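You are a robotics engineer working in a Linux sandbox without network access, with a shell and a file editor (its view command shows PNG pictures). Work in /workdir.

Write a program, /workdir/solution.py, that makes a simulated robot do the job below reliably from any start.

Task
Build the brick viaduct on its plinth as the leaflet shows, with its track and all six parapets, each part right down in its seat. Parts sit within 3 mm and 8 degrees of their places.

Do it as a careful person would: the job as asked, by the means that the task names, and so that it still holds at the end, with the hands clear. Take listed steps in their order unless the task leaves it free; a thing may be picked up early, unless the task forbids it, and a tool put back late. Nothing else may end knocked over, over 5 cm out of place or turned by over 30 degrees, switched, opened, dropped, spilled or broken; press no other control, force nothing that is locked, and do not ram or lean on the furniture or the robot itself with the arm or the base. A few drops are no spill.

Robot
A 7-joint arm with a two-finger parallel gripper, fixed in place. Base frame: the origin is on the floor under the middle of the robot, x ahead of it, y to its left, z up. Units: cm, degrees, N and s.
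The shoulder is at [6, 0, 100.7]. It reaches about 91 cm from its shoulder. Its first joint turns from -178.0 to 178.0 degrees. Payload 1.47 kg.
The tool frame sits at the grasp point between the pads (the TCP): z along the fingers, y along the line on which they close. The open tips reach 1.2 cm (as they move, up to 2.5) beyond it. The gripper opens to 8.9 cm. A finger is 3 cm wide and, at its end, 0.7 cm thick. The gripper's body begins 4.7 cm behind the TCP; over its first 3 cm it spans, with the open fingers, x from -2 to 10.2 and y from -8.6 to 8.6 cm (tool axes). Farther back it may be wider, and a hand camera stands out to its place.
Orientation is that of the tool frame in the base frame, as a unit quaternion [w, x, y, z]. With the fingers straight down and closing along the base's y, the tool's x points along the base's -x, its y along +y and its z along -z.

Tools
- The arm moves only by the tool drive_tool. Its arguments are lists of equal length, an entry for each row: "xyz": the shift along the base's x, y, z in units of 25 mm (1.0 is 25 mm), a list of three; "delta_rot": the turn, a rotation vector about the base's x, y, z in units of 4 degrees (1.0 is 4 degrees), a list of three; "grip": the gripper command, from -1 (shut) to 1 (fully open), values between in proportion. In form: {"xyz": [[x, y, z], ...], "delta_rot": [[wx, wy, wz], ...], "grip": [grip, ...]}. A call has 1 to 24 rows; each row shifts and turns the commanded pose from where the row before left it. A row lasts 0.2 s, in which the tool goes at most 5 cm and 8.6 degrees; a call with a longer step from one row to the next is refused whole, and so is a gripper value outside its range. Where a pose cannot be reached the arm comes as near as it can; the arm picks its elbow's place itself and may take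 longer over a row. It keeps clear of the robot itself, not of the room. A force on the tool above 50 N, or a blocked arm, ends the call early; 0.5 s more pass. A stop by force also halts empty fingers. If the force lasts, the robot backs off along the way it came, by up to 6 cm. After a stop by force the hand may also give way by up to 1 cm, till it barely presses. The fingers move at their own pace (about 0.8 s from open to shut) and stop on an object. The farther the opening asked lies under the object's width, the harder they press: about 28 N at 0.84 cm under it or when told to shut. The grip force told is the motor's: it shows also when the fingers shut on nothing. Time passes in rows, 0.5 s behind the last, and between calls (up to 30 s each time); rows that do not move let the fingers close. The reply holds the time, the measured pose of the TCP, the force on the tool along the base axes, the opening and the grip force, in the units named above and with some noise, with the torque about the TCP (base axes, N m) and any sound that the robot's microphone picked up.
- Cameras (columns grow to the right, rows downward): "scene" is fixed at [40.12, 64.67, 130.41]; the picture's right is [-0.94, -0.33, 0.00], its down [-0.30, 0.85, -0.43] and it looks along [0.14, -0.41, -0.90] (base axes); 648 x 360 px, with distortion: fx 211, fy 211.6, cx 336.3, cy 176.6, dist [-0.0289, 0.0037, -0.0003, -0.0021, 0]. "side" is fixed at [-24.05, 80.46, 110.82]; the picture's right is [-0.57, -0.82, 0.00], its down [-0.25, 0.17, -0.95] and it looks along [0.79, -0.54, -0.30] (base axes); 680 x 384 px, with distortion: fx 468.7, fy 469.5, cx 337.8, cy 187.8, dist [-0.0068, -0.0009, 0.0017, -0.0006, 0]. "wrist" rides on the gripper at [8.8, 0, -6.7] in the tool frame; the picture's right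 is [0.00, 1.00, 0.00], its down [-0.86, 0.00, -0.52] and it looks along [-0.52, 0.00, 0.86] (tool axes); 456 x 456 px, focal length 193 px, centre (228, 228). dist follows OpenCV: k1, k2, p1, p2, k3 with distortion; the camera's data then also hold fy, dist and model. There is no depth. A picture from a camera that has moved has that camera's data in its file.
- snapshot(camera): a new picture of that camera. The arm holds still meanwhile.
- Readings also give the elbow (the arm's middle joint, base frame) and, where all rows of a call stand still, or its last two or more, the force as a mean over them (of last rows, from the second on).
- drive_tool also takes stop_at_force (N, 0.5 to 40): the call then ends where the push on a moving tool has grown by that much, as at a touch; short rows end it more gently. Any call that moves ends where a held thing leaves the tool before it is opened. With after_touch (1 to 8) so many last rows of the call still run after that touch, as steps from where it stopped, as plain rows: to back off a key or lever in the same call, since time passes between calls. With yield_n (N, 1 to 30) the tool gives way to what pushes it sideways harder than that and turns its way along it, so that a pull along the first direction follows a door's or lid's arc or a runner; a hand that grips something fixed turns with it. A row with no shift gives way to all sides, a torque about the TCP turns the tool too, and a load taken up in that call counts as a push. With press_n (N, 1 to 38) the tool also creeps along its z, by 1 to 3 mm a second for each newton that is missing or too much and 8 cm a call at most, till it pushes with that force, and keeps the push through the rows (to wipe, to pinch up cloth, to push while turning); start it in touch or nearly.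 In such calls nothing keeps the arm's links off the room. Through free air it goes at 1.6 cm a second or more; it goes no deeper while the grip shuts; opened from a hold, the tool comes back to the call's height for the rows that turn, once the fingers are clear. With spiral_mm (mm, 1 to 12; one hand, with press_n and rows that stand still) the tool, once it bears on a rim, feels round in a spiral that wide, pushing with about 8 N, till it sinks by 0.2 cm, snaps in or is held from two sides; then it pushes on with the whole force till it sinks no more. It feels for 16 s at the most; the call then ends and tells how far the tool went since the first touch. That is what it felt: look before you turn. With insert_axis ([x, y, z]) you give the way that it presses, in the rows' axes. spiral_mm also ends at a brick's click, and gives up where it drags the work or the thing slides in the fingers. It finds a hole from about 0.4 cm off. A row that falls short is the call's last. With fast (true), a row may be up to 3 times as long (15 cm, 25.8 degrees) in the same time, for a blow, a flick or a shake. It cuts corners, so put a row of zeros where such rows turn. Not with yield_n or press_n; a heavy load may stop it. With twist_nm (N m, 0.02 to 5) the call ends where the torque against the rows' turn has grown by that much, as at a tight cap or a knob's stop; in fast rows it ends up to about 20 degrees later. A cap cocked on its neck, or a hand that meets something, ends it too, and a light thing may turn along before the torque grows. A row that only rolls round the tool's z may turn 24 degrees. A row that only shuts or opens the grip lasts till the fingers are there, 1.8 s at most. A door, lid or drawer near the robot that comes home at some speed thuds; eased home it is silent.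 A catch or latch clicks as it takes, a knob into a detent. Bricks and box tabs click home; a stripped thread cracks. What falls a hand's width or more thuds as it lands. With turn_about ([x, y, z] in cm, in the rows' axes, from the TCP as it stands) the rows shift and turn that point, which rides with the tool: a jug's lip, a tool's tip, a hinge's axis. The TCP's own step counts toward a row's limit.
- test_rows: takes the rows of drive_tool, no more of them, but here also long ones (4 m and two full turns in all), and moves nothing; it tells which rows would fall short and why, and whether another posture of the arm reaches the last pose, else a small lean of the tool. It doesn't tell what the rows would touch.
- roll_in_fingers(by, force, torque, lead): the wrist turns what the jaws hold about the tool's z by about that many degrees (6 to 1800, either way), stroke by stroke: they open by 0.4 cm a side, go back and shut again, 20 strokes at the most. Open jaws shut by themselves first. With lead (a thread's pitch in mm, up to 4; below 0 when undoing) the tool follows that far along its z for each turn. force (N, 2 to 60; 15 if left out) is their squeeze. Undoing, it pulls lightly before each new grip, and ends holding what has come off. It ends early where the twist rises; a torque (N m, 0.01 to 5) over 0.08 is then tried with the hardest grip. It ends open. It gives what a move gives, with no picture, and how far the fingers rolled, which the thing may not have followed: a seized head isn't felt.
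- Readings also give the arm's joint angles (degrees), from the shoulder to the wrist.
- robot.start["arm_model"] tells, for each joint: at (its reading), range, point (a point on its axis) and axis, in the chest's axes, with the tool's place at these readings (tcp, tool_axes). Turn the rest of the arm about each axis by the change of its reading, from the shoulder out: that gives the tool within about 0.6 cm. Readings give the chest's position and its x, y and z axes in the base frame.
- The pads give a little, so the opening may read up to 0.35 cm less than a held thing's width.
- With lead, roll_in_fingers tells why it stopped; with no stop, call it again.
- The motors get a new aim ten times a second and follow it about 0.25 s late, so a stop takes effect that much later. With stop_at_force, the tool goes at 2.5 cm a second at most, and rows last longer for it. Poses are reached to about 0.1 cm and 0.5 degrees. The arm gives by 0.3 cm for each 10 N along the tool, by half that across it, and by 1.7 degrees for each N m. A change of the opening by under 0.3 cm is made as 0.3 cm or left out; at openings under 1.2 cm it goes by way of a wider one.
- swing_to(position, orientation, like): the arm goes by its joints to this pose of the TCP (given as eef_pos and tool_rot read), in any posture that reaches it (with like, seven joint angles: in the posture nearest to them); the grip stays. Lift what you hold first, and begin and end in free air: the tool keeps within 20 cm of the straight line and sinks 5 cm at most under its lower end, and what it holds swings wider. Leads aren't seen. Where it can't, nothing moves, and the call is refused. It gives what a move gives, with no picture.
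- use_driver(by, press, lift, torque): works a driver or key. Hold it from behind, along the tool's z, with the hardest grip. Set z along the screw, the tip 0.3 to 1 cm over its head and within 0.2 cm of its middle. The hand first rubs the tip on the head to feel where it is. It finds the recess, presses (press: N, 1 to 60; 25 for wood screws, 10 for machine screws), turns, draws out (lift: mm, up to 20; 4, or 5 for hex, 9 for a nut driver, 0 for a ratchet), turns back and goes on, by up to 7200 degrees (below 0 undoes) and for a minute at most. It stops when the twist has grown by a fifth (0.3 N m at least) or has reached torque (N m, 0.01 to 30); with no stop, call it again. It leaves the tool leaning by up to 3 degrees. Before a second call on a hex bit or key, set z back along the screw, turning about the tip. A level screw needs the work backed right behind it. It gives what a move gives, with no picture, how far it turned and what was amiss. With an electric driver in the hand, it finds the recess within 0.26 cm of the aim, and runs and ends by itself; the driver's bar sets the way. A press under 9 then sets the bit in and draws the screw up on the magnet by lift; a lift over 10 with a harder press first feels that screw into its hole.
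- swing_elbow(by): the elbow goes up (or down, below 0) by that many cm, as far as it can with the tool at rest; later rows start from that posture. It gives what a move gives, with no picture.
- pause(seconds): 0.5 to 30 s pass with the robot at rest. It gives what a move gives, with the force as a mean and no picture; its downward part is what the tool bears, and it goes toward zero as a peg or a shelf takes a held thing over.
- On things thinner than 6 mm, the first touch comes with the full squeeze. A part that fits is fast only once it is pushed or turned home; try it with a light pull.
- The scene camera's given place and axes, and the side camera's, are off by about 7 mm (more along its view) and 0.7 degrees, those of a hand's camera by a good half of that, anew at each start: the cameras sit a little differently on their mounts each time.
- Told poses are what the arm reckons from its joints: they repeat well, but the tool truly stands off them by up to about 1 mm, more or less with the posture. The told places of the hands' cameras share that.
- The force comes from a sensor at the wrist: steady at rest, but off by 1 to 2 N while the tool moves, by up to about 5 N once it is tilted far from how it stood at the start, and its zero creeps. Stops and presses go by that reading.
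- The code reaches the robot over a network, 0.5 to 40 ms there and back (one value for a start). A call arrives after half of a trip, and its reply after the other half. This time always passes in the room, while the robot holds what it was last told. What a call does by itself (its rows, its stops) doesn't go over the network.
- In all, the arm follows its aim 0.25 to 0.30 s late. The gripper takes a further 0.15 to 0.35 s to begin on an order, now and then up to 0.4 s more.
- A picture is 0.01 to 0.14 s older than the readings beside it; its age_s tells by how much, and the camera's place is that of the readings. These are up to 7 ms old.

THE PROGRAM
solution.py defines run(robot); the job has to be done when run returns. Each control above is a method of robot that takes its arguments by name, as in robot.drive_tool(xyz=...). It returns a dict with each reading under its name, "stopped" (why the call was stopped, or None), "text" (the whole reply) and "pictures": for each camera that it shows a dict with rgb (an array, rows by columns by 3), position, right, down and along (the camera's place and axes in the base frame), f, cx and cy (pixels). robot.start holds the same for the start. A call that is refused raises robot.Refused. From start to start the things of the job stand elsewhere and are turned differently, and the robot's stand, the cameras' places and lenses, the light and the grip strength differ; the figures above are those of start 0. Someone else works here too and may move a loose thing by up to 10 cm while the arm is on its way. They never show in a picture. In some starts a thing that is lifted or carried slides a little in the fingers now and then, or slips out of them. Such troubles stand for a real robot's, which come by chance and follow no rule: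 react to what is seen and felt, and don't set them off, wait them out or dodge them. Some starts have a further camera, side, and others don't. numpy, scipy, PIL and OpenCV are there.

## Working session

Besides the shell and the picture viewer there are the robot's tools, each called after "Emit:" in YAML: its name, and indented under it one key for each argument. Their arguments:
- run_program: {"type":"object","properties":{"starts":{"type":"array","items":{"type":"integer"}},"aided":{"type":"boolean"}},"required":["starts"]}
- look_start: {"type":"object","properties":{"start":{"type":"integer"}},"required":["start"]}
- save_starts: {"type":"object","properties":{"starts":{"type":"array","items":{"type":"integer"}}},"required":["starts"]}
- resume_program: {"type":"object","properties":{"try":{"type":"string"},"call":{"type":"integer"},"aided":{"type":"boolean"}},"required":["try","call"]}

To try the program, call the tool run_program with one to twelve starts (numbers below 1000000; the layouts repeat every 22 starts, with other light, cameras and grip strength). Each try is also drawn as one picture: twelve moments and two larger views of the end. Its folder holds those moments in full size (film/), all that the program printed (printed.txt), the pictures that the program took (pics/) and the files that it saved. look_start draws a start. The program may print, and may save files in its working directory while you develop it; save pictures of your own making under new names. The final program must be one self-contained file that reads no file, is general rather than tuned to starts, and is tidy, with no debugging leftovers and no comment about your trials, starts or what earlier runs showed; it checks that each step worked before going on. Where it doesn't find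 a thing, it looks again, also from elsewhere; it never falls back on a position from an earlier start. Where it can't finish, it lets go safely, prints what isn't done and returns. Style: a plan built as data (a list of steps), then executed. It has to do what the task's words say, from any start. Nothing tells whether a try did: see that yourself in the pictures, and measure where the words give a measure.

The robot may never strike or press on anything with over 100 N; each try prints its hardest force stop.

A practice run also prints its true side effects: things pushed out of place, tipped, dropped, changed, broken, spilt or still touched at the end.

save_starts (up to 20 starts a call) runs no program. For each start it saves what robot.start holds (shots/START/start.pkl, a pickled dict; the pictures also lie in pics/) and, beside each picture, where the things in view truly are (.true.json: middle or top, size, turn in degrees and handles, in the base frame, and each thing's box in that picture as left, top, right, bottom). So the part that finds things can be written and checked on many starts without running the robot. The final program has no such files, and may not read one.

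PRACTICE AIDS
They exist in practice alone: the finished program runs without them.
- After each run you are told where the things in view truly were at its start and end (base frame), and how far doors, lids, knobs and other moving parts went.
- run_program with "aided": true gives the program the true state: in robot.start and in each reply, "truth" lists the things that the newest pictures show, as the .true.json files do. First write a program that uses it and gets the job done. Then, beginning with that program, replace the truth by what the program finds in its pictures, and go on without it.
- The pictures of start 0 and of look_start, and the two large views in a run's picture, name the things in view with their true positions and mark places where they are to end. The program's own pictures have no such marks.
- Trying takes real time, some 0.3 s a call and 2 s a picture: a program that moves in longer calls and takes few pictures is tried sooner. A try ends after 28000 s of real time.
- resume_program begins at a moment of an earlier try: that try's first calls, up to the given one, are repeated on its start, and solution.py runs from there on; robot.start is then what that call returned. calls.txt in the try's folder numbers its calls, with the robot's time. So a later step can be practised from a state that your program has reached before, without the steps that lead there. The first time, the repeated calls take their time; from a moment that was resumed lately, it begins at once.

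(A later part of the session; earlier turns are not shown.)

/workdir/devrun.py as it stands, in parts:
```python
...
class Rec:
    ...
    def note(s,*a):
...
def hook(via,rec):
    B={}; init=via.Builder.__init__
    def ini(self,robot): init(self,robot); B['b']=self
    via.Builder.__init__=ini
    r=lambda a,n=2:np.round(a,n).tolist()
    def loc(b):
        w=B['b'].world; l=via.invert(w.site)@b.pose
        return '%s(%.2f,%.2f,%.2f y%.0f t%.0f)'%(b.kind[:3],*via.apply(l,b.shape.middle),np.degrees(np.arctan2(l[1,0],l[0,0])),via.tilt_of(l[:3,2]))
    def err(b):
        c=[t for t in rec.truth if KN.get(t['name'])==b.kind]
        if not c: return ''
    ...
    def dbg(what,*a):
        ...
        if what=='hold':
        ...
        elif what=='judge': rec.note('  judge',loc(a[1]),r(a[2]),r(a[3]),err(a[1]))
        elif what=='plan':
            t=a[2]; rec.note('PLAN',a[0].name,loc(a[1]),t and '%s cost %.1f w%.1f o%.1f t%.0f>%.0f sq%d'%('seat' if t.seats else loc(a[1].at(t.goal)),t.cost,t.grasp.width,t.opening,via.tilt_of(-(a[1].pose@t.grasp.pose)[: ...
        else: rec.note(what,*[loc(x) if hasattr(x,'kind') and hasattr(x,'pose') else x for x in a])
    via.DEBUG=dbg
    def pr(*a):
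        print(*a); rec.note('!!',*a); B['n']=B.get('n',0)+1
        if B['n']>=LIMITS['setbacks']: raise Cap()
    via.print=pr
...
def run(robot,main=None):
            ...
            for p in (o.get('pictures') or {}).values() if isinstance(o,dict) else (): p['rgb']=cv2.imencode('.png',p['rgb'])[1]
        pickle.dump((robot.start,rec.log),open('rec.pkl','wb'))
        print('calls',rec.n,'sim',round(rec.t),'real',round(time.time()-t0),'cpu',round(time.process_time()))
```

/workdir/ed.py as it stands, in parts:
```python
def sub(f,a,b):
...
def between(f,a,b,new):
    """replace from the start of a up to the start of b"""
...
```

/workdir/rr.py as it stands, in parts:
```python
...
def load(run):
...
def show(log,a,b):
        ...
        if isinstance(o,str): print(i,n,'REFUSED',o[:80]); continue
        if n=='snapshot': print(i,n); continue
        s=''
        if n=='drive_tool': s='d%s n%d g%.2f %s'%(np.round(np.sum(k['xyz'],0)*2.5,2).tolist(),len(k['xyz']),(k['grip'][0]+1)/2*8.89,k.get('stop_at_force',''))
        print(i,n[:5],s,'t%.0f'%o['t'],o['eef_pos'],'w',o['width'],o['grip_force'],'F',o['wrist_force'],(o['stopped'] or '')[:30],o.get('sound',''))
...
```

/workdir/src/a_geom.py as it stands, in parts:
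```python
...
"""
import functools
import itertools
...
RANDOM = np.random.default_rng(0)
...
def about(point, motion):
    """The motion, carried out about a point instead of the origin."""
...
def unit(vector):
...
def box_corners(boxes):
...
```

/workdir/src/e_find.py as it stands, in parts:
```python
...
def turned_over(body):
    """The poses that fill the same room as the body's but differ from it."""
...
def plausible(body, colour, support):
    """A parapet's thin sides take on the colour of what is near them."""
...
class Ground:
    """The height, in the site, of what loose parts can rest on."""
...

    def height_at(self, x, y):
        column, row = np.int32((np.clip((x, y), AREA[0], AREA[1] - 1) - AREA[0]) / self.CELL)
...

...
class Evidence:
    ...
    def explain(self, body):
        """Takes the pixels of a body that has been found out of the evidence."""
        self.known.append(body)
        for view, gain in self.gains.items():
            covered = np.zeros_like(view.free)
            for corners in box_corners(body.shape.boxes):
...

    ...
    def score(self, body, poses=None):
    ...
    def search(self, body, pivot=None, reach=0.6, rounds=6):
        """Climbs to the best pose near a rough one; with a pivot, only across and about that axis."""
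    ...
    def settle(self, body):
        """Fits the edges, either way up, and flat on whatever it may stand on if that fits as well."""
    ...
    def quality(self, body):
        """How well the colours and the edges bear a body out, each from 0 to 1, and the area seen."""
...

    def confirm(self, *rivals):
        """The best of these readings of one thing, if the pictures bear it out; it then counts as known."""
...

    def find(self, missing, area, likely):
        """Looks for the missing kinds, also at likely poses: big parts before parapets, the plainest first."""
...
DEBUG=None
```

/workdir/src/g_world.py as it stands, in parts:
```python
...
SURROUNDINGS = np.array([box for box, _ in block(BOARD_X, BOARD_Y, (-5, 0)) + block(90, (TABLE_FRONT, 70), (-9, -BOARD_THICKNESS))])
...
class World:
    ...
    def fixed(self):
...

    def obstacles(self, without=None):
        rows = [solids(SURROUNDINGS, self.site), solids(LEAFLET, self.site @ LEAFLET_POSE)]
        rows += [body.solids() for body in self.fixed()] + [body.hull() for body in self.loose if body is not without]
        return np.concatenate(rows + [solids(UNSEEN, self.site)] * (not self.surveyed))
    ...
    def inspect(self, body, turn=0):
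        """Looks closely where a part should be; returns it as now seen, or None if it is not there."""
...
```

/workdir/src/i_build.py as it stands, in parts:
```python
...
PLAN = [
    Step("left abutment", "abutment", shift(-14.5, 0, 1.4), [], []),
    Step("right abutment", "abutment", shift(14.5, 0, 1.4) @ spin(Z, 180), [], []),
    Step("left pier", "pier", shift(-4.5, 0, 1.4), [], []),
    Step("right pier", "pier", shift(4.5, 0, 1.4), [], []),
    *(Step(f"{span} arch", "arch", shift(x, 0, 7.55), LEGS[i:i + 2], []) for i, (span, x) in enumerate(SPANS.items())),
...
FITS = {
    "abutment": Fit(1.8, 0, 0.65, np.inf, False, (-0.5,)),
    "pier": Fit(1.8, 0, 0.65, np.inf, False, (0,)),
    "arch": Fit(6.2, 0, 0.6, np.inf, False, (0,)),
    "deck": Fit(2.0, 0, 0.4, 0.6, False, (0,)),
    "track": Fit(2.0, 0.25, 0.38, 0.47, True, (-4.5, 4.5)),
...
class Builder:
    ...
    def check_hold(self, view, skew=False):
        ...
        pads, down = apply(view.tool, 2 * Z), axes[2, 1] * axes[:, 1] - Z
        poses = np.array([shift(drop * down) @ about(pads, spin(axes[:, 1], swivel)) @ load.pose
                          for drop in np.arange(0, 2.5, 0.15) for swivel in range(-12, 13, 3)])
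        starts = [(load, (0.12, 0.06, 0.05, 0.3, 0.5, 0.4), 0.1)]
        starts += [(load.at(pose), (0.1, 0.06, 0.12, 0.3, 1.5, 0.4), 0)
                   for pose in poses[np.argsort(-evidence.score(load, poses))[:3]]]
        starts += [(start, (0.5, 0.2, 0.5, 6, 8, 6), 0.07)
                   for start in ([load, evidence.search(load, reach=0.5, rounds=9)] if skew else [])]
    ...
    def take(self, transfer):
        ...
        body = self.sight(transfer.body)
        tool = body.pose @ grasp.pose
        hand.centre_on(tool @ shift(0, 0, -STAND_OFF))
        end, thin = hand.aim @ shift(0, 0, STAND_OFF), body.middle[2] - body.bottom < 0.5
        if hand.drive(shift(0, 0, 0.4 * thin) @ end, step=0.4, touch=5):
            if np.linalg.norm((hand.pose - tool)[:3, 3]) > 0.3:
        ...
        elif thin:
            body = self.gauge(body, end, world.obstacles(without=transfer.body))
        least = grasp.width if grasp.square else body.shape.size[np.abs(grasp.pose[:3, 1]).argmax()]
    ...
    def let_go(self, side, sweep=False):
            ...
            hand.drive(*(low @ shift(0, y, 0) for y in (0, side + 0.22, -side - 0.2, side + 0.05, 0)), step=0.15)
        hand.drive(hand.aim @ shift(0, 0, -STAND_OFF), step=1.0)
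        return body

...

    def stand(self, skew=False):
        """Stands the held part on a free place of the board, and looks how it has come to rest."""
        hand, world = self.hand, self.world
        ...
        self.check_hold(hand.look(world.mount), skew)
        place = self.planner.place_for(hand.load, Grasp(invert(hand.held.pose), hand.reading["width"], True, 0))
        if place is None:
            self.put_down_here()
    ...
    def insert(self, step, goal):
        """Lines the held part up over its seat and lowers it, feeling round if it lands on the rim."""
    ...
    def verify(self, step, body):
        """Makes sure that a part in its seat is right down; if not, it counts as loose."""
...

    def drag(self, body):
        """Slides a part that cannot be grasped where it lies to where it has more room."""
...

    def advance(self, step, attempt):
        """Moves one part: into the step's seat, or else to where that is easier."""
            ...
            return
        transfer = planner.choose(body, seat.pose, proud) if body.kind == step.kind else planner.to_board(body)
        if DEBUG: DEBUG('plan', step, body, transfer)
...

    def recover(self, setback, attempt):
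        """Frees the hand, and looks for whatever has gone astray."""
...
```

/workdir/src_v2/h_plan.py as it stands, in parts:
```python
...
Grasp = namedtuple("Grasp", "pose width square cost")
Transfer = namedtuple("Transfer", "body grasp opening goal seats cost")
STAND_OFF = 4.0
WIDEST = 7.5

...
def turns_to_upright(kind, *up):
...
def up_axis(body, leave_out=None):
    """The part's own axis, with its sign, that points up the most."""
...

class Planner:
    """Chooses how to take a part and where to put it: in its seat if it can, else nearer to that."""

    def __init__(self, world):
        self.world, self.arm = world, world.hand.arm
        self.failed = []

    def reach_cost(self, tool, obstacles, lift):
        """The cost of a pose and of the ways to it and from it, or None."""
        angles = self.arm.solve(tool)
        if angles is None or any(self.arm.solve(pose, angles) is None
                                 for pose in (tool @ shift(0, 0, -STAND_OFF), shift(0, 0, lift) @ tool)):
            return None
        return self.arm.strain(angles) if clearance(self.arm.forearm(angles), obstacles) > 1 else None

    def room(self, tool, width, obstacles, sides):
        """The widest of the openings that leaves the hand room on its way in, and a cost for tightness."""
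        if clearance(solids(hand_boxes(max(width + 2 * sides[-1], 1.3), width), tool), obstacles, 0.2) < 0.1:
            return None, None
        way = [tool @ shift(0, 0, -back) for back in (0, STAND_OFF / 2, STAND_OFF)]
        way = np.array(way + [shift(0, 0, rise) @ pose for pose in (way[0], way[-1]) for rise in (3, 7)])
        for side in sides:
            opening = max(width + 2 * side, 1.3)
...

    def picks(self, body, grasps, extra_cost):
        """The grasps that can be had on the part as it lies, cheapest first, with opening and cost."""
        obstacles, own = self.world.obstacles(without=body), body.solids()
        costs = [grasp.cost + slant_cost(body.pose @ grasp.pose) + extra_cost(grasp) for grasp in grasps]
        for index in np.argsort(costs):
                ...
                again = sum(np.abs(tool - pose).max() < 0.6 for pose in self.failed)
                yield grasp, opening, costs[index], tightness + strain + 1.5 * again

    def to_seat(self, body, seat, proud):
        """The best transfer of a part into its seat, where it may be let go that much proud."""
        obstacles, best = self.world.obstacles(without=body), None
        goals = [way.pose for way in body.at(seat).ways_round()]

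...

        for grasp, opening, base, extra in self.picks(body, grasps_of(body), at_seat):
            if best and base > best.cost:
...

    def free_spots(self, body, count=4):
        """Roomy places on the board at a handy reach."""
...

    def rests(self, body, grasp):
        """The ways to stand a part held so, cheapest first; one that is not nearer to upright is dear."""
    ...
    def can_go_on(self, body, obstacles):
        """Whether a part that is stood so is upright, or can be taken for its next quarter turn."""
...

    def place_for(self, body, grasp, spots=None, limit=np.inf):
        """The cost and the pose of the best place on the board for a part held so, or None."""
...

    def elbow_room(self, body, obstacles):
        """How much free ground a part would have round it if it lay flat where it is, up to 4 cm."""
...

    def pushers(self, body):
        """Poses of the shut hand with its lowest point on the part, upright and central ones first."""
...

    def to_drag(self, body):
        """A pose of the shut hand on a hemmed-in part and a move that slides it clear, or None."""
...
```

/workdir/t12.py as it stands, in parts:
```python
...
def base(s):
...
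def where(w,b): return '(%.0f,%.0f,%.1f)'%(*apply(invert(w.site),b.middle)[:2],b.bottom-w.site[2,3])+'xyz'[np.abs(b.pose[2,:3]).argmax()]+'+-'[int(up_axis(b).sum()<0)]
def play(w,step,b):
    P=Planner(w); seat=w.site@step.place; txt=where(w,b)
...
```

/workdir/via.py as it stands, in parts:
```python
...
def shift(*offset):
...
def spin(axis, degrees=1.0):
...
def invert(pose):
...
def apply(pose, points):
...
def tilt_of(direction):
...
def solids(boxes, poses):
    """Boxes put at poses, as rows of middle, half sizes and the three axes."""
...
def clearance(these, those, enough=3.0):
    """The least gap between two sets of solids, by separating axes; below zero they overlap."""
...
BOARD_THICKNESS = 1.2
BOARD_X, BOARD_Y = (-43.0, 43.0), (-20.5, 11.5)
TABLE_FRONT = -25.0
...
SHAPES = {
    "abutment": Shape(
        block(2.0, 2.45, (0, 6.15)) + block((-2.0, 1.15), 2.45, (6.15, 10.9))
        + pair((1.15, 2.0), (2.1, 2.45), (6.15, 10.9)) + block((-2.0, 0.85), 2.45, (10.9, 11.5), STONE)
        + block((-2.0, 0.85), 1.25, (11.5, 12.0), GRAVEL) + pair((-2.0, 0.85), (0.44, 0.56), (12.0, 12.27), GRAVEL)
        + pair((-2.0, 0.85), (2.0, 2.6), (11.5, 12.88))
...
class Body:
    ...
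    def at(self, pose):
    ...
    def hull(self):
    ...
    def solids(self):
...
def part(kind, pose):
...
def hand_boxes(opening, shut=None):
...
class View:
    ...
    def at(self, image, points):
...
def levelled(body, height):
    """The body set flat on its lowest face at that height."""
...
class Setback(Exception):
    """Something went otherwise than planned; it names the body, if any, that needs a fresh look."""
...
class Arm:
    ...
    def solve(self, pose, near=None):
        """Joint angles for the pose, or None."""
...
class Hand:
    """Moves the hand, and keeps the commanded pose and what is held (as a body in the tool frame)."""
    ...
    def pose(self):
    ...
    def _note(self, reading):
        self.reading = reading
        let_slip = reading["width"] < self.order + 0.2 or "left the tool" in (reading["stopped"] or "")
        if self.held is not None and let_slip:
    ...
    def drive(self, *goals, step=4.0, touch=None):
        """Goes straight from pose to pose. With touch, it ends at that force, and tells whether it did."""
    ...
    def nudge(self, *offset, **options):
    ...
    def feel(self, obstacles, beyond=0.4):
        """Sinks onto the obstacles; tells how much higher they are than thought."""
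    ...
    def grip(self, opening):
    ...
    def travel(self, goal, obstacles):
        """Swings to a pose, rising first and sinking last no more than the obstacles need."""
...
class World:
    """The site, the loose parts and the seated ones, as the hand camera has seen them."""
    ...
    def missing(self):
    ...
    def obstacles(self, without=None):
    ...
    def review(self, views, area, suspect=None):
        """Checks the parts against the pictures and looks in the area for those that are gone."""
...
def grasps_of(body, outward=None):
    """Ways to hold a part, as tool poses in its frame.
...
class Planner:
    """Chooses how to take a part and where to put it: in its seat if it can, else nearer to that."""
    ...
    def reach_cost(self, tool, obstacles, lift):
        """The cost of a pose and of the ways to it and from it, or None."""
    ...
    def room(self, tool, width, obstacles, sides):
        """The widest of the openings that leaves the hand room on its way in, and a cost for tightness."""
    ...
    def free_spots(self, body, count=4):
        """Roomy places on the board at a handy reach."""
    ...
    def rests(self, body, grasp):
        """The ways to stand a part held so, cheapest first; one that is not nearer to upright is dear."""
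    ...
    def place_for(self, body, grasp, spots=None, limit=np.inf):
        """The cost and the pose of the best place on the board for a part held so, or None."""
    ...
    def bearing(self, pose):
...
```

View /workdir/v/m.png

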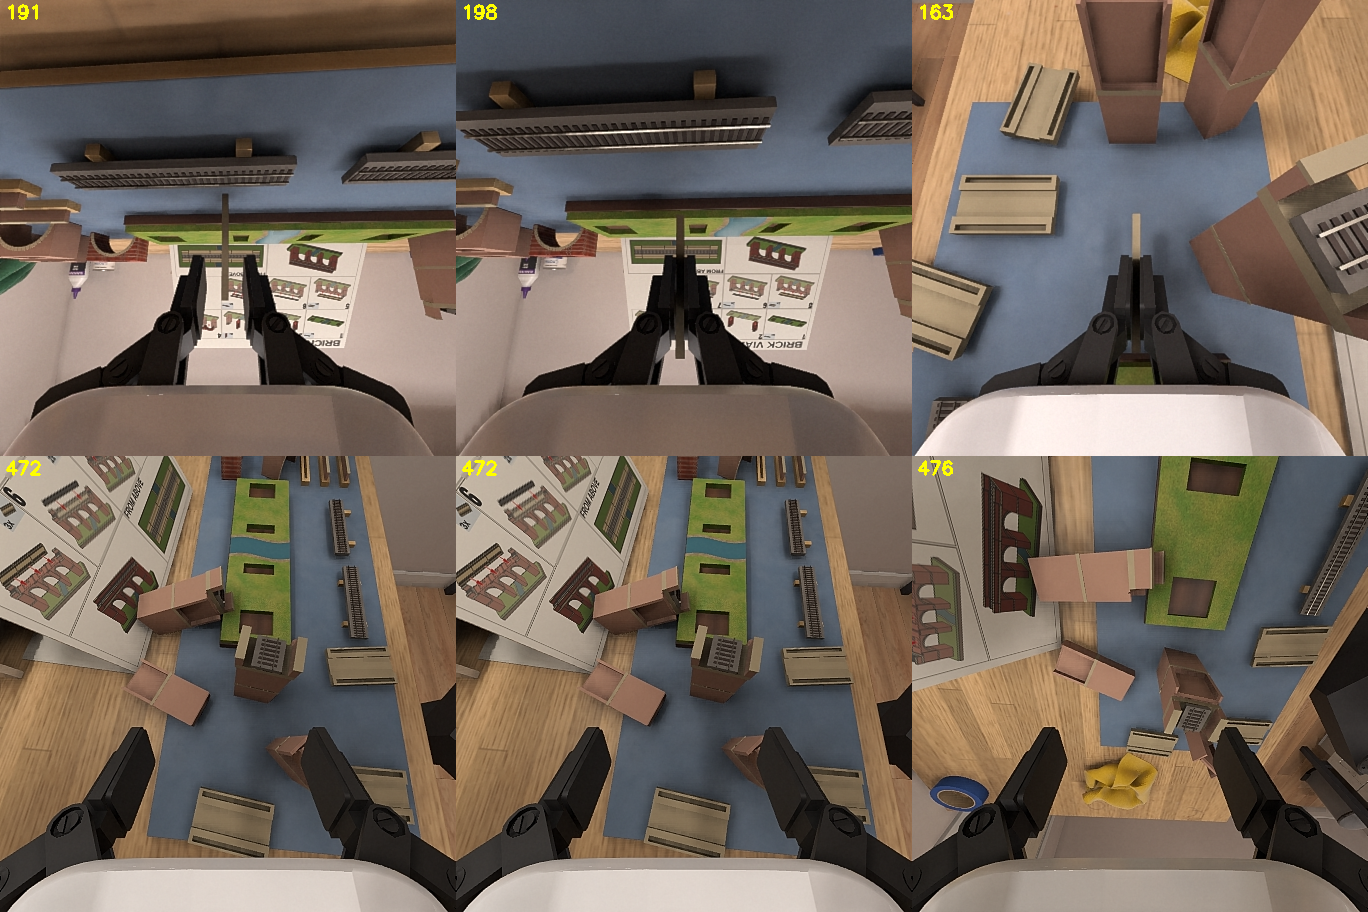

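```bash
cd /workdir; grep "confirm" runs/017_start12/diag.txt | awk '$1>460 && $1<530' | cut -c1-120 | head -20; echo; cat runs/017_start*/diag.txt | grep " seen " | sed 's/.*seen //' | awk '{k=substr($1,1,3); if ($(NF)>2) {n[k]++; if ($(NF-1)<0.5 || $(NF-2)<0.25) print}}' | head -20; python - <<'E'
from rr import *
start,log=load('017_start12')
print([t for t in log[476][2]['truth'] if 'abut' in t['name']])
E
```

```text
 476  801    confirm abu(-25.50,12.37,2.00 y-26 t90) [-0.05, 0.36, 131.71] 
 500  840    confirm pie(-26.72,8.73,5.47 y159 t20) [0.19, 0.33, 162.61] 
 500  840    confirm pie(-25.74,11.75,1.00 y47 t90) [0.62, 0.83, 223.42] e[0.03,0.07,0.02] t90
 500  840    confirm abu(-13.20,10.19,7.12 y166 t30) [0.49, 0.4, 101.64] 
 500  840    confirm abu(-13.67,11.81,3.30 y-163 t90) [0.23, 0.44, 161.29] e[-0.49,1.27,0.22] t71
 525  890    confirm abu(-13.87,10.00,7.10 y168 t30) [0.45, 0.4, 101.01] 

dec(-21.99,-14.01,0.61 y90 t0) 0.69 0.47 2.8
dec(-40.00,1.72,0.60 y86 t0) 0.49 0.37 2.7
pie(-22.90,8.17,5.45 y85 t0) -0.44 0.2 2.5
par(25.59,-13.02,1.15 y-0 t0) -0.01 0.79 3.3
par(25.60,-17.02,1.15 y-0 t0) 0.03 0.82 3.4
par(37.40,-17.04,1.15 y-0 t0) 0.04 0.77 3.7
par(25.59,-13.02,1.15 y-0 t0) 0.05 0.9 3.4
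par(25.60,-17.02,1.15 y-0 t0) 0.05 0.91 3.4
par(37.40,-17.04,1.15 y-0 t0) 0.06 0.87 3.7
par(25.59,-13.02,1.15 y-0 t0) 0.01 0.91 3.2
par(25.60,-17.02,1.15 y-0 t0) 0.05 0.92 3.3
par(37.40,-17.04,1.15 y-0 t0) 0.02 0.88 2.7
par(25.59,-13.02,1.15 y-0 t0) 0.03 0.84 3.2
par(25.60,-17.02,1.15 y-0 t0) -0.1 0.84 2.7
par(37.40,-17.04,1.15 y-0 t0) 0.02 0.82 3.4
par(25.59,-13.02,1.15 y-0 t0) -0.0 0.88 3.2
par(25.60,-17.02,1.15 y-0 t0) 0.02 0.9 3.4
par(37.40,-17.04,1.15 y-0 t0) 0.09 0.86 3.5
par(25.59,-13.02,1.15 y-0 t0) 0.05 0.86 3.2
par(25.60,-17.02,1.15 y-0 t0) -0.03 0.86 3.5
[{'name': 'viaduct abutment', 'centre': [39.0, 37.8, 81.6], 'size': [4.0, 5.2, 12.9], 'yaw': -54.0, 'tilt': 0, 'foot_top_z': [75.2, 88.1]}, {'name': 'viaduct abutment', 'centre': [54.0, 38.0, 78.3], 'size': [4.0, 5.2, 12.9], 'yaw': 142.0, 'tilt': 71, 'foot_top_z': [73.8, 82.8]}]
```

```bash
cd /workdir; cat > q4.py <<'E'
from rr import *
import os
for run in sys.argv[1:]:
    start,log=load(run); D=open('runs/%s/diag.txt'%run).read().split('\n')
    lifts=0
    for i in range(2,len(log)):
        n,k,o=log[i]
        if isinstance(o,str) or n=='snapshot': continue
        if k.get('stop_at_force')==20: g=i-1; lifts+=1
        if 'left the tool' in (o.get('stopped') or ''):
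            p0=np.array(log[g][2]['eef_pos']); d=np.array(o['eef_pos'])-p0
            nxt=[l for l in D if l.strip() and int(l.split()[0])>i and 'PLAN' in l][:1]
            print(run,i,'lift',lifts,n[:5],'dt %.1f'%(o['t']-log[g][2]['t']),'up %.1f side %.1f'%(d[2],np.hypot(*d[:2])),'w',log[g][2]['width'],nxt and nxt[0][nxt[0].index('(')-3:][:36])
    print(run,'lifts',lifts)
E
python q4.py $(ls runs | grep "^01[3-7]")
```

```text
013_start10 lifts 32
013_start8 167 lift 5 drive dt 2.2 up 2.8 side 0.1 w 4.0 arc(25.41,6.59,2.40 y2 t0) seat cost
013_start8 471 lift 15 drive dt 2.6 up 10.9 side 0.1 w 2.48 tra(-36.03,5.66,0.40 y96 t0) seat co
013_start8 1149 lift 27 drive dt 3.4 up 17.6 side 0.0 w 0.56 par(-26.98,3.87,0.85 y89 t0) seat co
013_start8 lifts 28
014_start10 lifts 7
014_start14 lifts 7
014_start6 lifts 7
014_start8 243 lift 7 drive dt 5.2 up 2.1 side 0.2 w 5.19 []
014_start8 lifts 7
015_start10 lifts 14
015_start14 lifts 15
015_start6 98 lift 3 drive dt 3.6 up 17.5 side 3.6 w 4.87 pie(-38.76,-2.51,5.45 y33 t0) seat c
015_start6 99 lift 3 drive dt 4.1 up 17.5 side 3.6 w 4.87 pie(-38.76,-2.51,5.45 y33 t0) seat c
015_start6 248 lift 9 drive dt 1.3 up 1.5 side 0.1 w 5.61 dec(-42.51,-12.56,0.61 y66 t0) seat 
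015_start6 289 lift 11 drive dt 3.1 up 17.5 side 0.0 w 5.61 dec(-32.51,-19.65,0.61 y81 t0) seat 
015_start6 439 lift 16 drive dt 2.8 up 13.2 side 0.1 w 5.61 []
015_start6 lifts 16
015_start8 lifts 15
016_start10 lifts 18
016_start14 lifts 25
016_start6 193 lift 7 drive dt 2.9 up 13.2 side 0.1 w 3.97 arc(47.81,10.54,0.88 y97 t90) arc(-3
016_start6 lifts 24
016_start8 268 lift 10 drive dt 2.9 up 17.2 side 0.1 w 5.6 dec(-32.07,-17.51,0.60 y52 t0) seat 
016_start8 340 lift 13 swing dt 4.2 up 18.4 side 3.3 w 2.48 tra(-7.75,-14.52,1.10 y3 t0) seat co
016_start8 443 lift 17 swing dt 4.7 up 17.5 side 24.7 w 0.56 par(46.72,-16.60,-0.35 y129 t0) seat
016_start8 lifts 20
017_start1 lifts 18
017_start12 lifts 6
017_start4 lifts 16
017_start7 54 lift 1 swing dt 5.7 up 9.4 side 10.9 w 1.77 par(32.32,-1.78,0.29 y112 t90) par(3
017_start7 lifts 13
```

```bash
cd /workdir; python - <<'E'
s=open('devrun.py').read()
s=s.replace('''        elif what=='plan':
''','''        elif what=='plan':
            w=B['b'].world; rec.plans[rec.n]=dict(state(w),step=a[0].name,body=(a[1].kind,a[1].pose))
''')
s=s.replace('''    via.DEBUG=dbg
''','''    via.DEBUG=dbg; rec.plans={}; rec.reviews={}
    def state(w): return dict(site=w.site,mount=w.mount,palette=w.palette,loose=[(b.kind,b.pose) for b in w.loose],seated={n:(b.kind,b.pose) for n,b in w.seated.items()})
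    look=via.Hand.look; review=via.World.review
    def lk(self,mount): v=look(self,mount); v.call=rec.n; return v
    def rv(self,views,area,suspect=None):
        rec.reviews[rec.n]=dict(state(self),views=[v.call for v in views],area=area,suspect=suspect and (suspect.kind,suspect.pose))
        t=time.process_time(); review(self,views,area,suspect)
        if self.missing(): rec.note('MISSING',self.missing())
        rec.reviews[rec.n]['after']=[(b.kind,b.pose) for b in self.loose]
    via.Hand.look=lk; via.World.review=rv
''')
s=s.replace('''        pickle.dump((robot.start,rec.log),open('rec.pkl','wb'))
''','''        pickle.dump((robot.start,rec.log),open('rec.pkl','wb')); st=dict(robot.start); st.pop('pictures',None); pickle.dump((st,rec.plans,rec.reviews),open('states.pkl','wb'))
''')
s=s.replace("print(*a); rec.note('!!',*a)","(B.get('n',0)<6 or 'not done' in str(a)) and print(*a); rec.note('!!',*a)")
open('devrun.py','w').write(s)
E
cat > q2.py <<'E'
from t12 import *
import collections
def why(w,b,useful=True):
    P=Planner(w); print(where(w,b),'axes',(invert(w.site)@b.pose)[:3,:3].round(2).tolist(),'robot',apply(invert(w.site),P.arm.points[0]).round(),'r',np.linalg.norm((b.middle-P.arm.points[0])[:2]).round())
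    print([where(w,o) for o in w.loose if o.kind!='parapet']); print('spots',[apply(invert(w.site),p[:3,3])[:2].round().tolist() for p in P.free_spots(b)])
    obs=w.obstacles(without=b); C=collections.defaultdict(collections.Counter)
    for g in grasps_of(b,None if useful else P.bearing(b.pose)):
        tool=b.pose@g.pose
        if useful and P.rests(b,g)[0][0]>8: continue
        tl=(int(round(tilt_of(-tool[:3,2]),-0)),tuple((-tool[:3,2]@w.site[:3,:3])[:2].round(1).tolist()))
        if not P.room(tool,g.width,obs,(0.35,))[0]: C[tl]['room']+=1
        elif clearance(solids(hand_boxes(g.width + 0.4), tool), b.solids()) < 0.1: C[tl]['own']+=1
        elif P.arm.solve(tool) is None: C[tl]['ik']+=1
        elif P.reach_cost(tool,obs,5) is None: C[tl]['reach']+=1
        else:
            if C[tl]['ok']<1: r=P.place_for(b,g); C[tl]['place']=r and round(r[0],1)
            C[tl]['ok']+=1
    for k in sorted(C): print(k,dict(C[k]))
if __name__=='__main__':
    w=base(1); w.loose.remove(min((o for o in w.loose if o.kind=='abutment'),key=lambda o:apply(invert(w.site),o.middle)[0]))
    b=levelled(part('abutment',w.site@shift(-36,5.5,0)@spin(Z,0)@spin(Y,90)@shift(-SHAPES['abutment'].middle)),w.site[2,3]); w.loose.append(b); why(w,b)
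    w=base(1); w.loose.remove(min((o for o in w.loose if o.kind=='arch'),key=lambda o:np.linalg.norm(apply(invert(w.site),o.middle)[:2]-(37,6.5))))
    b=part('arch',w.site@shift(37,6.5,0)); w.loose.append(b); why(w,b,False)
E
python q2.py | cut -c1-220 | head -60
```

```text
(-36,6,0.0)x- axes [[0.0, 0.0, 1.0], [-0.0, 1.0, 0.0], [-1.0, -0.0, 0.0]] robot [-20. -55.  26.] r 63.0
['(-31,-14,0.0)z+', '(-42,-12,0.0)z+', '(32,-2,-0.0)z+', '(37,6,-0.0)z+', '(-26,6,0.0)z+', '(-22,-19,0.0)z+', '(26,6,-0.0)z+', '(-9,-16,0.7)z+', '(8,-16,0.7)z+', '(-50,-5,-1.2)y-', '(-38,-2,0.0)z+', '(-36,6,0.0)x-']
spots [[-24.0, -2.0], [-33.0, -4.0], [-36.0, 6.0], [3.0, -9.0]]
(20, (0.3, 0.0)) {'room': 28}
(32, (0.5, 0.0)) {'room': 32}
(44, (0.7, 0.0)) {'room': 36}
(46, (0.7, 0.0)) {'room': 40}
(58, (0.8, 0.0)) {'room': 40}
(70, (0.9, 0.0)) {'room': 40}
(37,6,-0.0)z+ axes [[1.0, -0.0, -0.0], [-0.0, 1.0, 0.0], [-0.0, 0.0, 1.0]] robot [-20. -55.  26.] r 84.0
['(-31,-14,0.0)z+', '(-42,-12,0.0)z+', '(32,-2,-0.0)z+', '(-26,6,0.0)z+', '(-22,-19,0.0)z+', '(26,6,-0.0)z+', '(-41,6,0.0)z+', '(-9,-16,0.7)z+', '(8,-16,0.7)z+', '(-50,-5,-1.2)y-', '(-38,-2,0.0)z+', '(37,6,-0.0)z+']
spots [[-24.0, -2.0], [6.0, -9.0], [-33.0, -4.0], [-3.0, -9.0]]
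(0, (-0.0, 0.0)) {'ik': 76, 'own': 120, 'room': 6}
(10, (-0.2, 0.0)) {'ik': 40}
(10, (0.2, -0.0)) {'ik': 38}
(15, (-0.2, -0.2)) {'room': 71, 'own': 93, 'ik': 26}
(20, (-0.3, 0.0)) {'ik': 30, 'room': 9, 'own': 1}
(20, (0.3, -0.0)) {'ik': 32, 'own': 8}
(25, (-0.3, -0.3)) {'room': 128, 'own': 48, 'ik': 14}
(32, (-0.5, 0.0)) {'room': 24, 'ik': 15, 'own': 1}
(32, (0.5, -0.0)) {'ik': 32, 'own': 8}
(35, (-0.4, -0.4)) {'room': 143, 'own': 23, 'ik': 2}
(44, (-0.7, 0.0)) {'room': 29, 'ik': 10, 'own': 1}
(44, (0.7, -0.0)) {'ik': 26, 'own': 14}
(45, (-0.5, -0.5)) {'place': None, 'ok': 1, 'room': 240, 'own': 15}
(46, (-0.7, 0.0)) {'room': 37, 'ik': 3}
(46, (0.7, -0.0)) {'ik': 22, 'own': 2, 'room': 16}
(58, (-0.8, 0.0)) {'room': 40}
(58, (0.8, -0.0)) {'ik': 11, 'room': 26, 'own': 1}
(70, (-0.9, 0.0)) {'room': 38}
(70, (0.9, -0.0)) {'ik': 11, 'room': 26, 'own': 1}
```

```bash
cd /workdir; python - <<'E'
from ed import *
sub('h_plan.py','''Transfer = namedtuple("Transfer", "body grasp opening goal seats cost")
''','''Transfer = namedtuple("Transfer", "body grasp opening goal seats cost")
Drag = namedtuple("Drag", "body tool move")
''')
between('h_plan.py','class Planner:','    def reach_cost','''class Planner:
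    """Chooses how to take a part and where to put it: in its seat if it can, else nearer to that."""

    def __init__(self, world, heeds_loose=True):
        self.world, self.arm, self.heeds_loose = world, world.hand.arm, heeds_loose
        self.failed = []

    def obstacles(self, body):
        return self.world.obstacles(without=[body] if self.heeds_loose else self.world.loose)

    def bearing(self, pose):
        return unit((pose[:3, 3] - self.arm.points[0]) * (1, 1, 0))

    def reach(self, point):
        return np.linalg.norm((point - self.arm.points[0])[:2])

''')
sub('h_plan.py','''        way = [tool @ shift(0, 0, -back) for back in (0, STAND_OFF / 2, STAND_OFF)]
        way = np.array(way + [shift(0, 0, rise) @ pose for pose in (way[0], way[-1]) for rise in (3, 7)])
''','''        way = way_in(tool)
''')
sub('h_plan.py','''class Planner:''','''def way_in(tool):
    """Poses that the hand passes on its way to a grasp and away from it."""
    way = [tool @ shift(0, 0, -back) for back in (0, STAND_OFF / 2, STAND_OFF)]
    return np.array(way + [shift(0, 0, rise) @ pose for pose in (way[0], way[-1]) for rise in (3, 7)])


def rights(transfer):
    """Whether a transfer brings its part nearer to upright."""
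    before, after = (up_axis(transfer.body.at(pose)) for pose in (transfer.body.pose, transfer.goal))
    return turns_to_upright(transfer.body.kind, *after) < turns_to_upright(transfer.body.kind, *before)


class Planner:''')
sub('h_plan.py','''    def picks(self, body, grasps, extra_cost):
        """The grasps that can be had on the part as it lies, cheapest first, with opening and cost."""
        obstacles, own = self.world.obstacles(without=body), body.solids()
''','''    def picks(self, body, grasps, obstacles, extra_cost=lambda grasp: 0):
        """The grasps that can be had on the part as it lies, cheapest first, with opening and cost."""
        own, beyond_reach = body.solids(), set()
''')
sub('h_plan.py','''            tool = body.pose @ grasp.pose
            opening, tightness''','''            tool = body.pose @ grasp.pose
            if (spot := tuple(np.round(np.r_[tool[:3, 3] / 0.7, 10 * tool[:3, :2].ravel()]))) in beyond_reach:
                continue
            opening, tightness''')
sub('h_plan.py','''tightness + strain + 1.5 * again
''','''tightness + strain + 1.5 * again
            else:
                beyond_reach.add(spot)
''')
sub('h_plan.py','''        obstacles, best = self.world.obstacles(without=body), None
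        goals =''','''        obstacles, best = self.obstacles(body), None
        goals =''')
sub('h_plan.py','self.picks(body, grasps_of(body), at_seat)','self.picks(body, grasps_of(body), obstacles, at_seat)')
between('h_plan.py','    def free_spots','    def rests(','''    def free_spots(self, body, avoid=()):
        """Roomy places on the board at a handy reach, clear of the points to avoid."""
        obstacles, spots = self.obstacles(body)[len(SURROUNDINGS):], []
        for x, y in itertools.product(range(-39, 40, 3), np.arange(-17, 9, 2.5)):
            place = self.world.site @ shift(x, y, 0)
            gaps = [clearance(solids(np.array([[(-0.1, -0.1, low), (0.1, 0.1, 15)]]), place), obstacles, enough)
                    for low, enough in ((0.1, 8), (3, 14))]
            if gaps[0] > 3 and all(np.linalg.norm((place[:3, 3] - point)[:2]) > 15 for point in avoid):
                rim = max(6 - min(BOARD_X[1] - abs(x), y - BOARD_Y[0], BOARD_Y[1] - y), 0)
                way = np.linalg.norm(place[:3, 3] - body.middle)
                spots.append((abs(self.reach(place[:3, 3]) - 52) / 4 - sum(gaps) + way / 40 + 2 * rim, place))
        chosen = []
        for _, place in sorted(spots, key=lambda spot: spot[0]):
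            if len(chosen) < 12 and all(np.linalg.norm((place - other)[:3, 3]) > 5.5 for other in chosen):
                chosen.append(place)
        return chosen

''')
between('h_plan.py','    def place_for(','    def elbow_room','''    def place_for(self, body, grasp, spots, limit=np.inf):
        """The cost and the pose of the best place on the board for a part held so, or None."""
        obstacles, best = self.obstacles(body), None
        for (base, turn), (rank, spot), yaw in itertools.product(
                self.rests(body, grasp), enumerate(spots), range(0, 360, 30)):
            if base + 0.2 * rank > limit - 0.3:
                continue
            stood = body.at(spot @ spin(Z, yaw) @ turn @ shift(-body.shape.middle))
            stood = stood.at(shift(0, 0, spot[2, 3] - stood.bottom) @ stood.pose)
            if self.elbow_room(stood, obstacles) < 1.5:
                continue
            tool = stood.pose @ grasp.pose
            release, tightness = self.room(tool, grasp.width, obstacles, (0.6,))
            if release and (strain := self.reach_cost(tool, obstacles, 4)) is not None:
                cost = base + 0.2 * rank + tightness + strain + 0.5 * abs(self.bearing(tool) @ tool[:3, 1])
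                if cost < limit:
                    cost += 4 * (not self.can_go_on(stood, obstacles)) + 0.3 * RANDOM.random()
                if cost < limit:
                    limit, best = cost, (cost, stood.pose)
        return best

    def to_board(self, body, avoid=()):
        """The best transfer to a free place on the board."""
        spots, best, tried = self.free_spots(body, avoid), None, Counter()
        for grasp, opening, base, extra in self.picks(body, grasps_of(body, self.bearing(body.pose)), self.obstacles(body),
                                                      lambda grasp: self.rests(body, grasp)[0][0]):
            if (best and base > best.cost - 0.5) or tried.total() > 30:
                break
            if tried[turn := tuple(grasp.pose[:3, :3].round(1).ravel())] < 2:
                tried[turn] += 1
                taking = base + extra - self.rests(body, grasp)[0][0]
                if place := self.place_for(body, grasp, spots, best.cost - taking if best else np.inf):
                    best = Transfer(body, grasp, opening, place[1], False, taking + place[0])
        return best

''')
between('h_plan.py','    def elbow_room','    def pushers','''    def laid_flat(self, body):
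        """The part set flat on the board or on the table, or None if it would lie across an edge."""
        x, y, _ = apply(invert(self.world.site) @ body.pose, box_corners(body.shape.hull)).T
        on_board = (np.abs(x) < BOARD_X[1]) & (y > BOARD_Y[0]) & (y < BOARD_Y[1])
        if on_board.any() != on_board.all() or y.min() < TABLE_FRONT + 0.8 or np.abs(x).max() > 54:
            return None
        return levelled(body, self.world.site[2, 3] - BOARD_THICKNESS * (not on_board.all()))

    def elbow_room(self, body, obstacles):
        """How much free ground a part would have round it if it lay flat where it is, up to 4 cm."""
        if (flat := self.laid_flat(body)) is None:
            return -np.inf
        on_board = flat.bottom > self.world.site[2, 3] - 0.1
        return clearance(flat.hull(), np.delete(obstacles, [0, 1] if on_board else [1], 0), 4) - 3 * (not on_board)

''')
between('h_plan.py','    def to_drag',None,'''    def slides(self, body, obstacles):
        """The straight moves that are open to a part and better its place, the best first."""
        def free(move):
            return clearance(body.at(shift(move + 0.2 * Z) @ body.pose).hull(), obstacles, 0.0)

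        def cost(move):
            moved = body.at(shift(move) @ body.pose)
            return 0.3 * max(self.reach(moved.middle) - 64, 0) - self.elbow_room(moved, obstacles)

        options, jammed, now = [], free(0 * Z) - 0.05, cost(0 * Z)
        for heading in range(0, 360, 15):
            direction = apply(spin(Z, heading), self.world.site[:3, 0])
            for move in itertools.takewhile(lambda move: free(move) > jammed, np.outer(np.arange(1.5, 30, 1.5), direction)):
                if cost(move) < now - 0.3:
                    options.append((cost(move) + 0.06 * np.linalg.norm(move) + 0.3 * RANDOM.random(), move))
        moves = []
        for _, move in sorted(options, key=lambda option: option[0]):
            if len(moves) < 16 and all(np.linalg.norm(move - other) > 2 for other in moves):
                moves.append(move)
        return moves

    def to_drag(self, body):
        """A drag with the shut hand that takes a hemmed-in part to where it can be grasped, or nearer to that."""
        def clear(*poses):
            return (clearance(solids(hand_boxes(0), poses), obstacles, 0.1) > 0.05
                    and self.reach_cost(poses[-1], obstacles, 4) is not None)

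        obstacles, fallback = self.obstacles(body), None
        tools = [tool for tool in self.pushers(body) if clear(shift(0, 0, 8) @ tool, shift(0, 0, 3) @ tool, tool)]
        grasps = grasps_of(levelled(body, 0))
        for move in self.slides(body, obstacles) if tools else ():
            for tool in tools:
                if clear(*between(tool, shift(move) @ tool, 2.0)):
                    if any(self.picks(self.laid_flat(body.at(shift(move) @ body.pose)), grasps, obstacles)):
                        return Drag(body, tool, move)
                    fallback = fallback or Drag(body, tool, move)
                    break
        return fallback

    def aside(self, body, avoid):
        """A move that takes a part out of the way."""
        return self.to_board(body, avoid) or self.to_drag(body)

    def unblock(self, body, seat, proud, liftable):
        """A move for a loose neighbour that is in the way of the transfer that the part needs, or None."""
        alone = Planner(self.world, heeds_loose=False)
        wish = alone.to_seat(body, seat, proud) or alone.to_board(body)
        if wish is None or (liftable and not wish.seats and not rights(wish)):
            return None
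        ways = [way_in(pose @ wish.grasp.pose) for pose in [body.pose] * (not (liftable and wish.seats)) + [wish.goal] * wish.seats]
        swept = solids(hand_boxes(wish.opening, wish.grasp.width), np.concatenate(ways))
        for other in sorted(self.world.loose, key=lambda other: clearance(swept, other.hull())):
            if other is not body and clearance(swept, other.hull()) < 0.2:
                if move := self.aside(other, [body.middle, seat[:3, 3]]):
                    return move
        return None

    def easiest(self, kind, seat, proud):
        """The loose part of that kind to take next."""
        def effort(body):
            direct = self.to_seat(body, seat, proud)
            return direct.cost if direct else 20 + self.reach(body.middle) + 30 * sum(
                np.linalg.norm(pose[:3, 3] - body.middle) < 5 for pose in self.failed)
        return min((body for body in self.world.loose if body.kind == kind), key=effort)

    def choose(self, body, seat, proud):
        """Straight into the seat; else a stop on the board, a neighbour out of the way, or a drag."""
        direct = self.to_seat(body, seat, proud)
        if direct and direct.cost < 6:
            return direct
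        staged = self.to_board(body)
        if direct:
            return staged if staged and staged.cost + 4 < direct.cost else direct
        if staged and rights(staged):
            return staged
        return self.unblock(body, seat, proud, staged is not None) or staged or self.to_drag(body)


''')
sub('g_world.py','def obstacles(self, without=None):','def obstacles(self, without=()):')
sub('g_world.py','for body in self.loose if body is not without]','for body in self.loose if body not in without]')
sub('i_build.py','world.obstacles(without=transfer.body)','world.obstacles(without=[transfer.body])')
sub('i_build.py','''        place = self.planner.place_for(hand.load, Grasp(invert(hand.held.pose), hand.reading["width"], True, 0))
''','''        grasp = Grasp(invert(hand.held.pose), hand.reading["width"], True, 0)
        spots = self.planner.free_spots(hand.load)
        if wish is not None:
            spots.insert(0, shift(*(wish.middle - world.site[:3, 3]) * (1, 1, 0)) @ world.site)
        place = self.planner.place_for(hand.load, grasp, spots)
''')
sub('i_build.py','''    def stand(self, skew=False):
        """Stands the held part on a free place of the board, and looks how it has come to rest."""''','''    def stand(self, wish=None, skew=False):
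        """Stands the held part on the board, at the wished place if it can, and looks how it has come to rest."""''')
between('i_build.py','    def drag(','    def advance(','''    def drag(self, body, tool, move):
        """Presses the shut fingers on a part and slides it along."""
        hand, world = self.hand, self.world
        hand.grip(0)
        hand.travel(shift(0, 0, 3) @ tool, world.obstacles())
        if np.isfinite(hand.feel(world.obstacles(), beyond=1.0)):
            hand.nudge(0, 0, -0.15)
            start = hand.aim
            hand.nudge(move, step=0.5, touch=15)
            world.loose.remove(body)
            body = body.at(shift((hand.aim - start)[:3, 3]) @ body.pose)
            world.loose.append(body)
        hand.nudge(0, 0, 4)
        world.inspect(body)

    def carry_out(self, move, step):
        if isinstance(move, Drag):
            self.drag(*move)
            return
        self.take(move)
        if move.seats:
            self.verify(step, self.insert(step, move.goal))
        else:
            self.stand(move.body.at(move.goal), skew=not move.grasp.square)

''')
between('i_build.py','        transfer = planner.choose(','    def recover(','''        move = planner.choose(body, seat.pose, proud) if body.kind == step.kind else planner.aside(body, [seat.middle])
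        if DEBUG: DEBUG('plan', step, body, move)
        if move is None:
            planner.failed.append(shift(body.middle))
            raise Setback(f"the {body.kind} can be neither grasped nor pushed", body)
        self.carry_out(move, step)

''')
sub('i_build.py','''            hand.drive(hand.aim @ shift(0, 0, -STAND_OFF), step=1.0)
        if setback.body''','''            with contextlib.suppress(Setback):
                hand.drive(hand.aim @ shift(0, 0, -STAND_OFF), step=1.0)
        if setback.body''')
sub('a_geom.py','import functools','import contextlib\nimport functools')
sub('i_build.py','''        poses = np.array([shift(drop * down) @ about(pads, spin(axes[:, 1], swivel)) @ load.pose
                          for drop in np.arange(0, 2.5, 0.15) for swivel in range(-12, 13, 3)])
        starts = [(load, (0.12, 0.06, 0.05, 0.3, 0.5, 0.4), 0.1)]
        starts += [(load.at(pose), (0.1, 0.06, 0.12, 0.3, 1.5, 0.4), 0)
                   for pose in poses[np.argsort(-evidence.score(load, poses))[:3]]]
''','''        poses = np.array([[shift(drop * down) @ about(pads, spin(axes[:, 1], swivel)) @ load.pose
                           for drop in np.arange(0, 2.5, 0.15)] for swivel in range(-12, 13, 3)])
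        scores = evidence.score(load, poses.reshape(-1, 4, 4)).reshape(poses.shape[:2])
        starts = [(load, (0.12, 0.06, 0.05, 0.3, 0.5, 0.4), 0.1)]
        starts += [(load.at(poses[row, scores[row].argmax()]), (0.1, 0.06, 0.12, 0.3, 1.5, 0.4), -0.045 * abs(row - 4))
                   for row in {4, *np.argsort(-scores.max(1))[:3]}]
''')
# finder: leaning parts
between('e_find.py','    def confirm(','    def find(','''    def leanings(self, body):
        """The best two poses found from starts at which the part leans, as it may on something else."""
        axes = [axis for axis in body.pose[:3, :3].T if abs(axis[2]) < 0.8]
        starts = [way.at(about(way.middle, spin(axis, tilt)) @ way.pose)
                  for way in [body] + turned_over(body) * (body.kind == "abutment") for axis in axes for tilt in (-22, 22)]
        return sorted((self.search(start, reach=0.9, rounds=8) for start in starts), key=lambda way: -self.score(way)[0])[:2]

    def confirm(self, *rivals):
        """The best of these readings of one thing, if the pictures bear it out; it then counts as known."""
        readings = sorted(map(self.settle, rivals), key=lambda body: -self.score(body)[0])
        colour, support, _ = self.quality(readings[0])
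        if support < 0.6 and colour > 0.05:
            readings += [self.settle(way) for reading in readings[:2] for way in self.leanings(reading)]
        body = max(readings, key=lambda body: self.score(body)[0] * (0.5 + self.quality(body)[1]))
        colour, support, seen = self.quality(body)
        if DEBUG: DEBUG(self, body)
        if plausible(body, colour, support) and seen > body.shape.size.max():
            self.explain(body)
            return body
        return None

''')
sub('e_find.py','''        self.known.append(body)
''','''        self.known.append(body)
        self.ground.allow_for(body)
''')
sub('e_find.py','''    def height_at(''','''    def allow_for(self, body):
        """Lets things rest on a loose part, too."""
        corners, top = apply(self.to_cells @ body.pose, box_corners(body.shape.hull)), np.zeros_like(self.highest, np.uint8)
        cv2.fillConvexPoly(top, cv2.convexHull(np.int32(corners[:, :2])), 1)
        self.highest[top > 0] = np.maximum(self.highest[top > 0], corners[:, 2].max())

    def height_at(''')
E
python - <<'E'
s=open('/workdir/devrun.py').read()
s=s.replace("t=a[2]; rec.note('PLAN',a[0].name,loc(a[1]),t and ","t=a[2]\n            if isinstance(t,via.Drag): rec.note('PLAN',a[0].name,loc(t.body),'drag',r(t.move@w.site[:3,:3],1)[:2],'t%.0f'%via.tilt_of(-t.tool[:3,2])); return\n            a=(a[0],t.body if t else a[1]); rec.note('PLAN',a[0].name,loc(a[1]),t and ")
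open('/workdir/devrun.py','w').write(s)
s=open('/workdir/t12.py').read()
i=s.index('def play'); j=s.index("if __name__")
s=s[:i]+'''def act(w,t):
    b=t.body; w.loose.remove(b)
    if isinstance(t,Drag):
        n=b.at(shift(t.move)@b.pose); x=apply(invert(w.site),n.middle); n=levelled(n,w.site[2,3]+Ground(w.site,w.fixed()).height_at(*x[:2])); txt=' drag t%d'%tilt_of(-t.tool[:3,2])
    else:
        txt=' [%.1f t%d>%d%s]'%(t.cost,tilt_of(-(b.pose@t.grasp.pose)[:3,2]),tilt_of(-(t.goal@t.grasp.pose)[:3,2]),'' if t.grasp.square else ' skew'); n=levelled(b.at(t.goal),w.site[2,3])
    w.loose.append(n); return n,txt+where(w,n)
def play(w,step,b,n=7):
    P=Planner(w); seat=w.site@step.place; txt=where(w,b)
    for _ in range(n):
        t=P.choose(b,seat,FITS[step.kind].proud)
        if t is None: return False,txt+' FAIL'
        if isinstance(t,Transfer) and t.seats: w.loose.remove(b); w.seated[step.name]=b.at(seat); return True,txt+' seat%.0f'%t.cost
        if t.body is b: b,s=act(w,t); txt+=s
        else: txt+=' {%s%s%s}'%(t.body.kind[:3],where(w,t.body),act(w,t)[1])
    return False,txt+' LOOP'
'''+s[j:]
open('/workdir/t12.py','w').write(s)
E
cat > t13.py <<'E'
"""plan whole layouts"""
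from t12 import *
for s in map(int,sys.argv[1].split(',')):
    w=base(s); o=[]; t0=time.time()
    for step in PLAN:
        if not any(b.kind==step.kind for b in w.loose): o.append('NONE'); continue
        b=Planner(w).easiest(step.kind,w.site@step.place,FITS[step.kind].proud); ok,txt=play(w,step,b)
        if txt.count('(')>1 or not ok or int(txt.split('seat')[-1])>4: o.append(step.kind[:3]+txt)
    print(s,'%.0fs'%(time.time()-t0),'\n    '.join(o),flush=True)
E
sh mk.sh; export OMP_NUM_THREADS=1 OPENBLAS_NUM_THREADS=1; (timeout 550 python t13.py 12,1,4,19,13,18,20,2,3 > o1.txt 2>&1 &  timeout 550 python t12.py abutment 15-40 > o2.txt 2>&1; wait); cut -c1-230 o1.txt o2.txt
```

```text
12 19s par(45,-5,-1.2)y+ drag t37(49,-20,-1.2)y+ FAIL
1 21s pie(-50,-5,-1.2)y- [4.2 t32>58](-33,6,0.0)z+ seat1
    arc(26,6,-0.0)z+ [2.6 t14>14 skew](-33,6,0.0)z+ seat1
    arc(37,6,-0.0)z+ [5.6 t34>35 skew](-33,6,0.0)z+ seat1
    par(39,-11,-0.2)y- drag t19(14,-11,0.0)y- [8.0 t20>69](-33,-4,0.0)x- seat7
    par(45,-3,-1.2)y+ [8.2 t44>35 skew](-36,-9,0.0)x- seat7
4 18s dec(-44,-13,-1.3)z+ drag t0(-51,-17,-1.2)z+ seat2
    par(37,-11,-0.0)y- drag t0(13,-11,0.0)y- [8.0 t20>69](-33,-2,0.0)x- seat7
    par(46,-18,-1.2)y+ [8.5 t20>70](-33,-2,0.0)x- seat6
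19 25s arc(26,6,-0.0)z+ [3.9 t24>24 skew](-33,5,0.0)z+ seat1
    arc(39,4,-0.0)z+ [7.6 t34>34 skew](-33,5,0.0)z+ seat1
    par(46,-3,-1.3)y+ drag t38(50,-18,-1.2)y+ drag t19(50,-21,-1.2)y+ [10.5 t43>46](-33,-12,0.0)x+ seat6
13 14s par(45,-12,-1.4)y- [7.2 t21>58](-33,-2,0.0)x+ seat6
18 13s par(47,-2,-1.2)y+ [8.6 t19>70](-33,-14,0.0)x- seat6
20 16s arc(43,11,-1.2)z+ [4.8 t24>24 skew](27,0,0.0)z+ seat1
2 16s pie(-53,-4,-1.2)y- [6.7 t19>69](-33,6,0.0)z+ seat1
    par(42,-3,-0.0)z+ [3.5 t14>15 skew](-36,-9,0.0)z+ seat2
3 17s abu(-54,-15,-1.2)y- seat6
abutment 20 L20 (-39,-6,0.0)y+ {abu(-39,7,-0.0)z+ [1.0 t0>0](-30,8,0.0)z+} [5.0 t19>69](-39,0,0.0)z+ seat1 2s
abutment 32 L19 (-42,8,0.0)x+ [19.6 t24>25 skew](-39,3,0.0)x+ [18.2 t9>10](-39,3,0.0)x+ [18.5 t0>0](-39,3,0.0)x+ [18.1 t9>10](-39,3,0.0)x+ [18.4 t0>0](-39,3,0.0)x+ [18.1 t9>10](-39,3,0.0)x+ [18.3 t0>0](-39,3,0.0)x+ LOOP 20s
abutment 33 L19 (-33,-3,0.0)y- {pie(-28,-1,-0.0)z+ [1.5 t9>9](0,-10,0.0)z+} [5.4 t20>69](-33,-2,0.0)z+ seat1 4s
== abutment 24 / 25 45s
```

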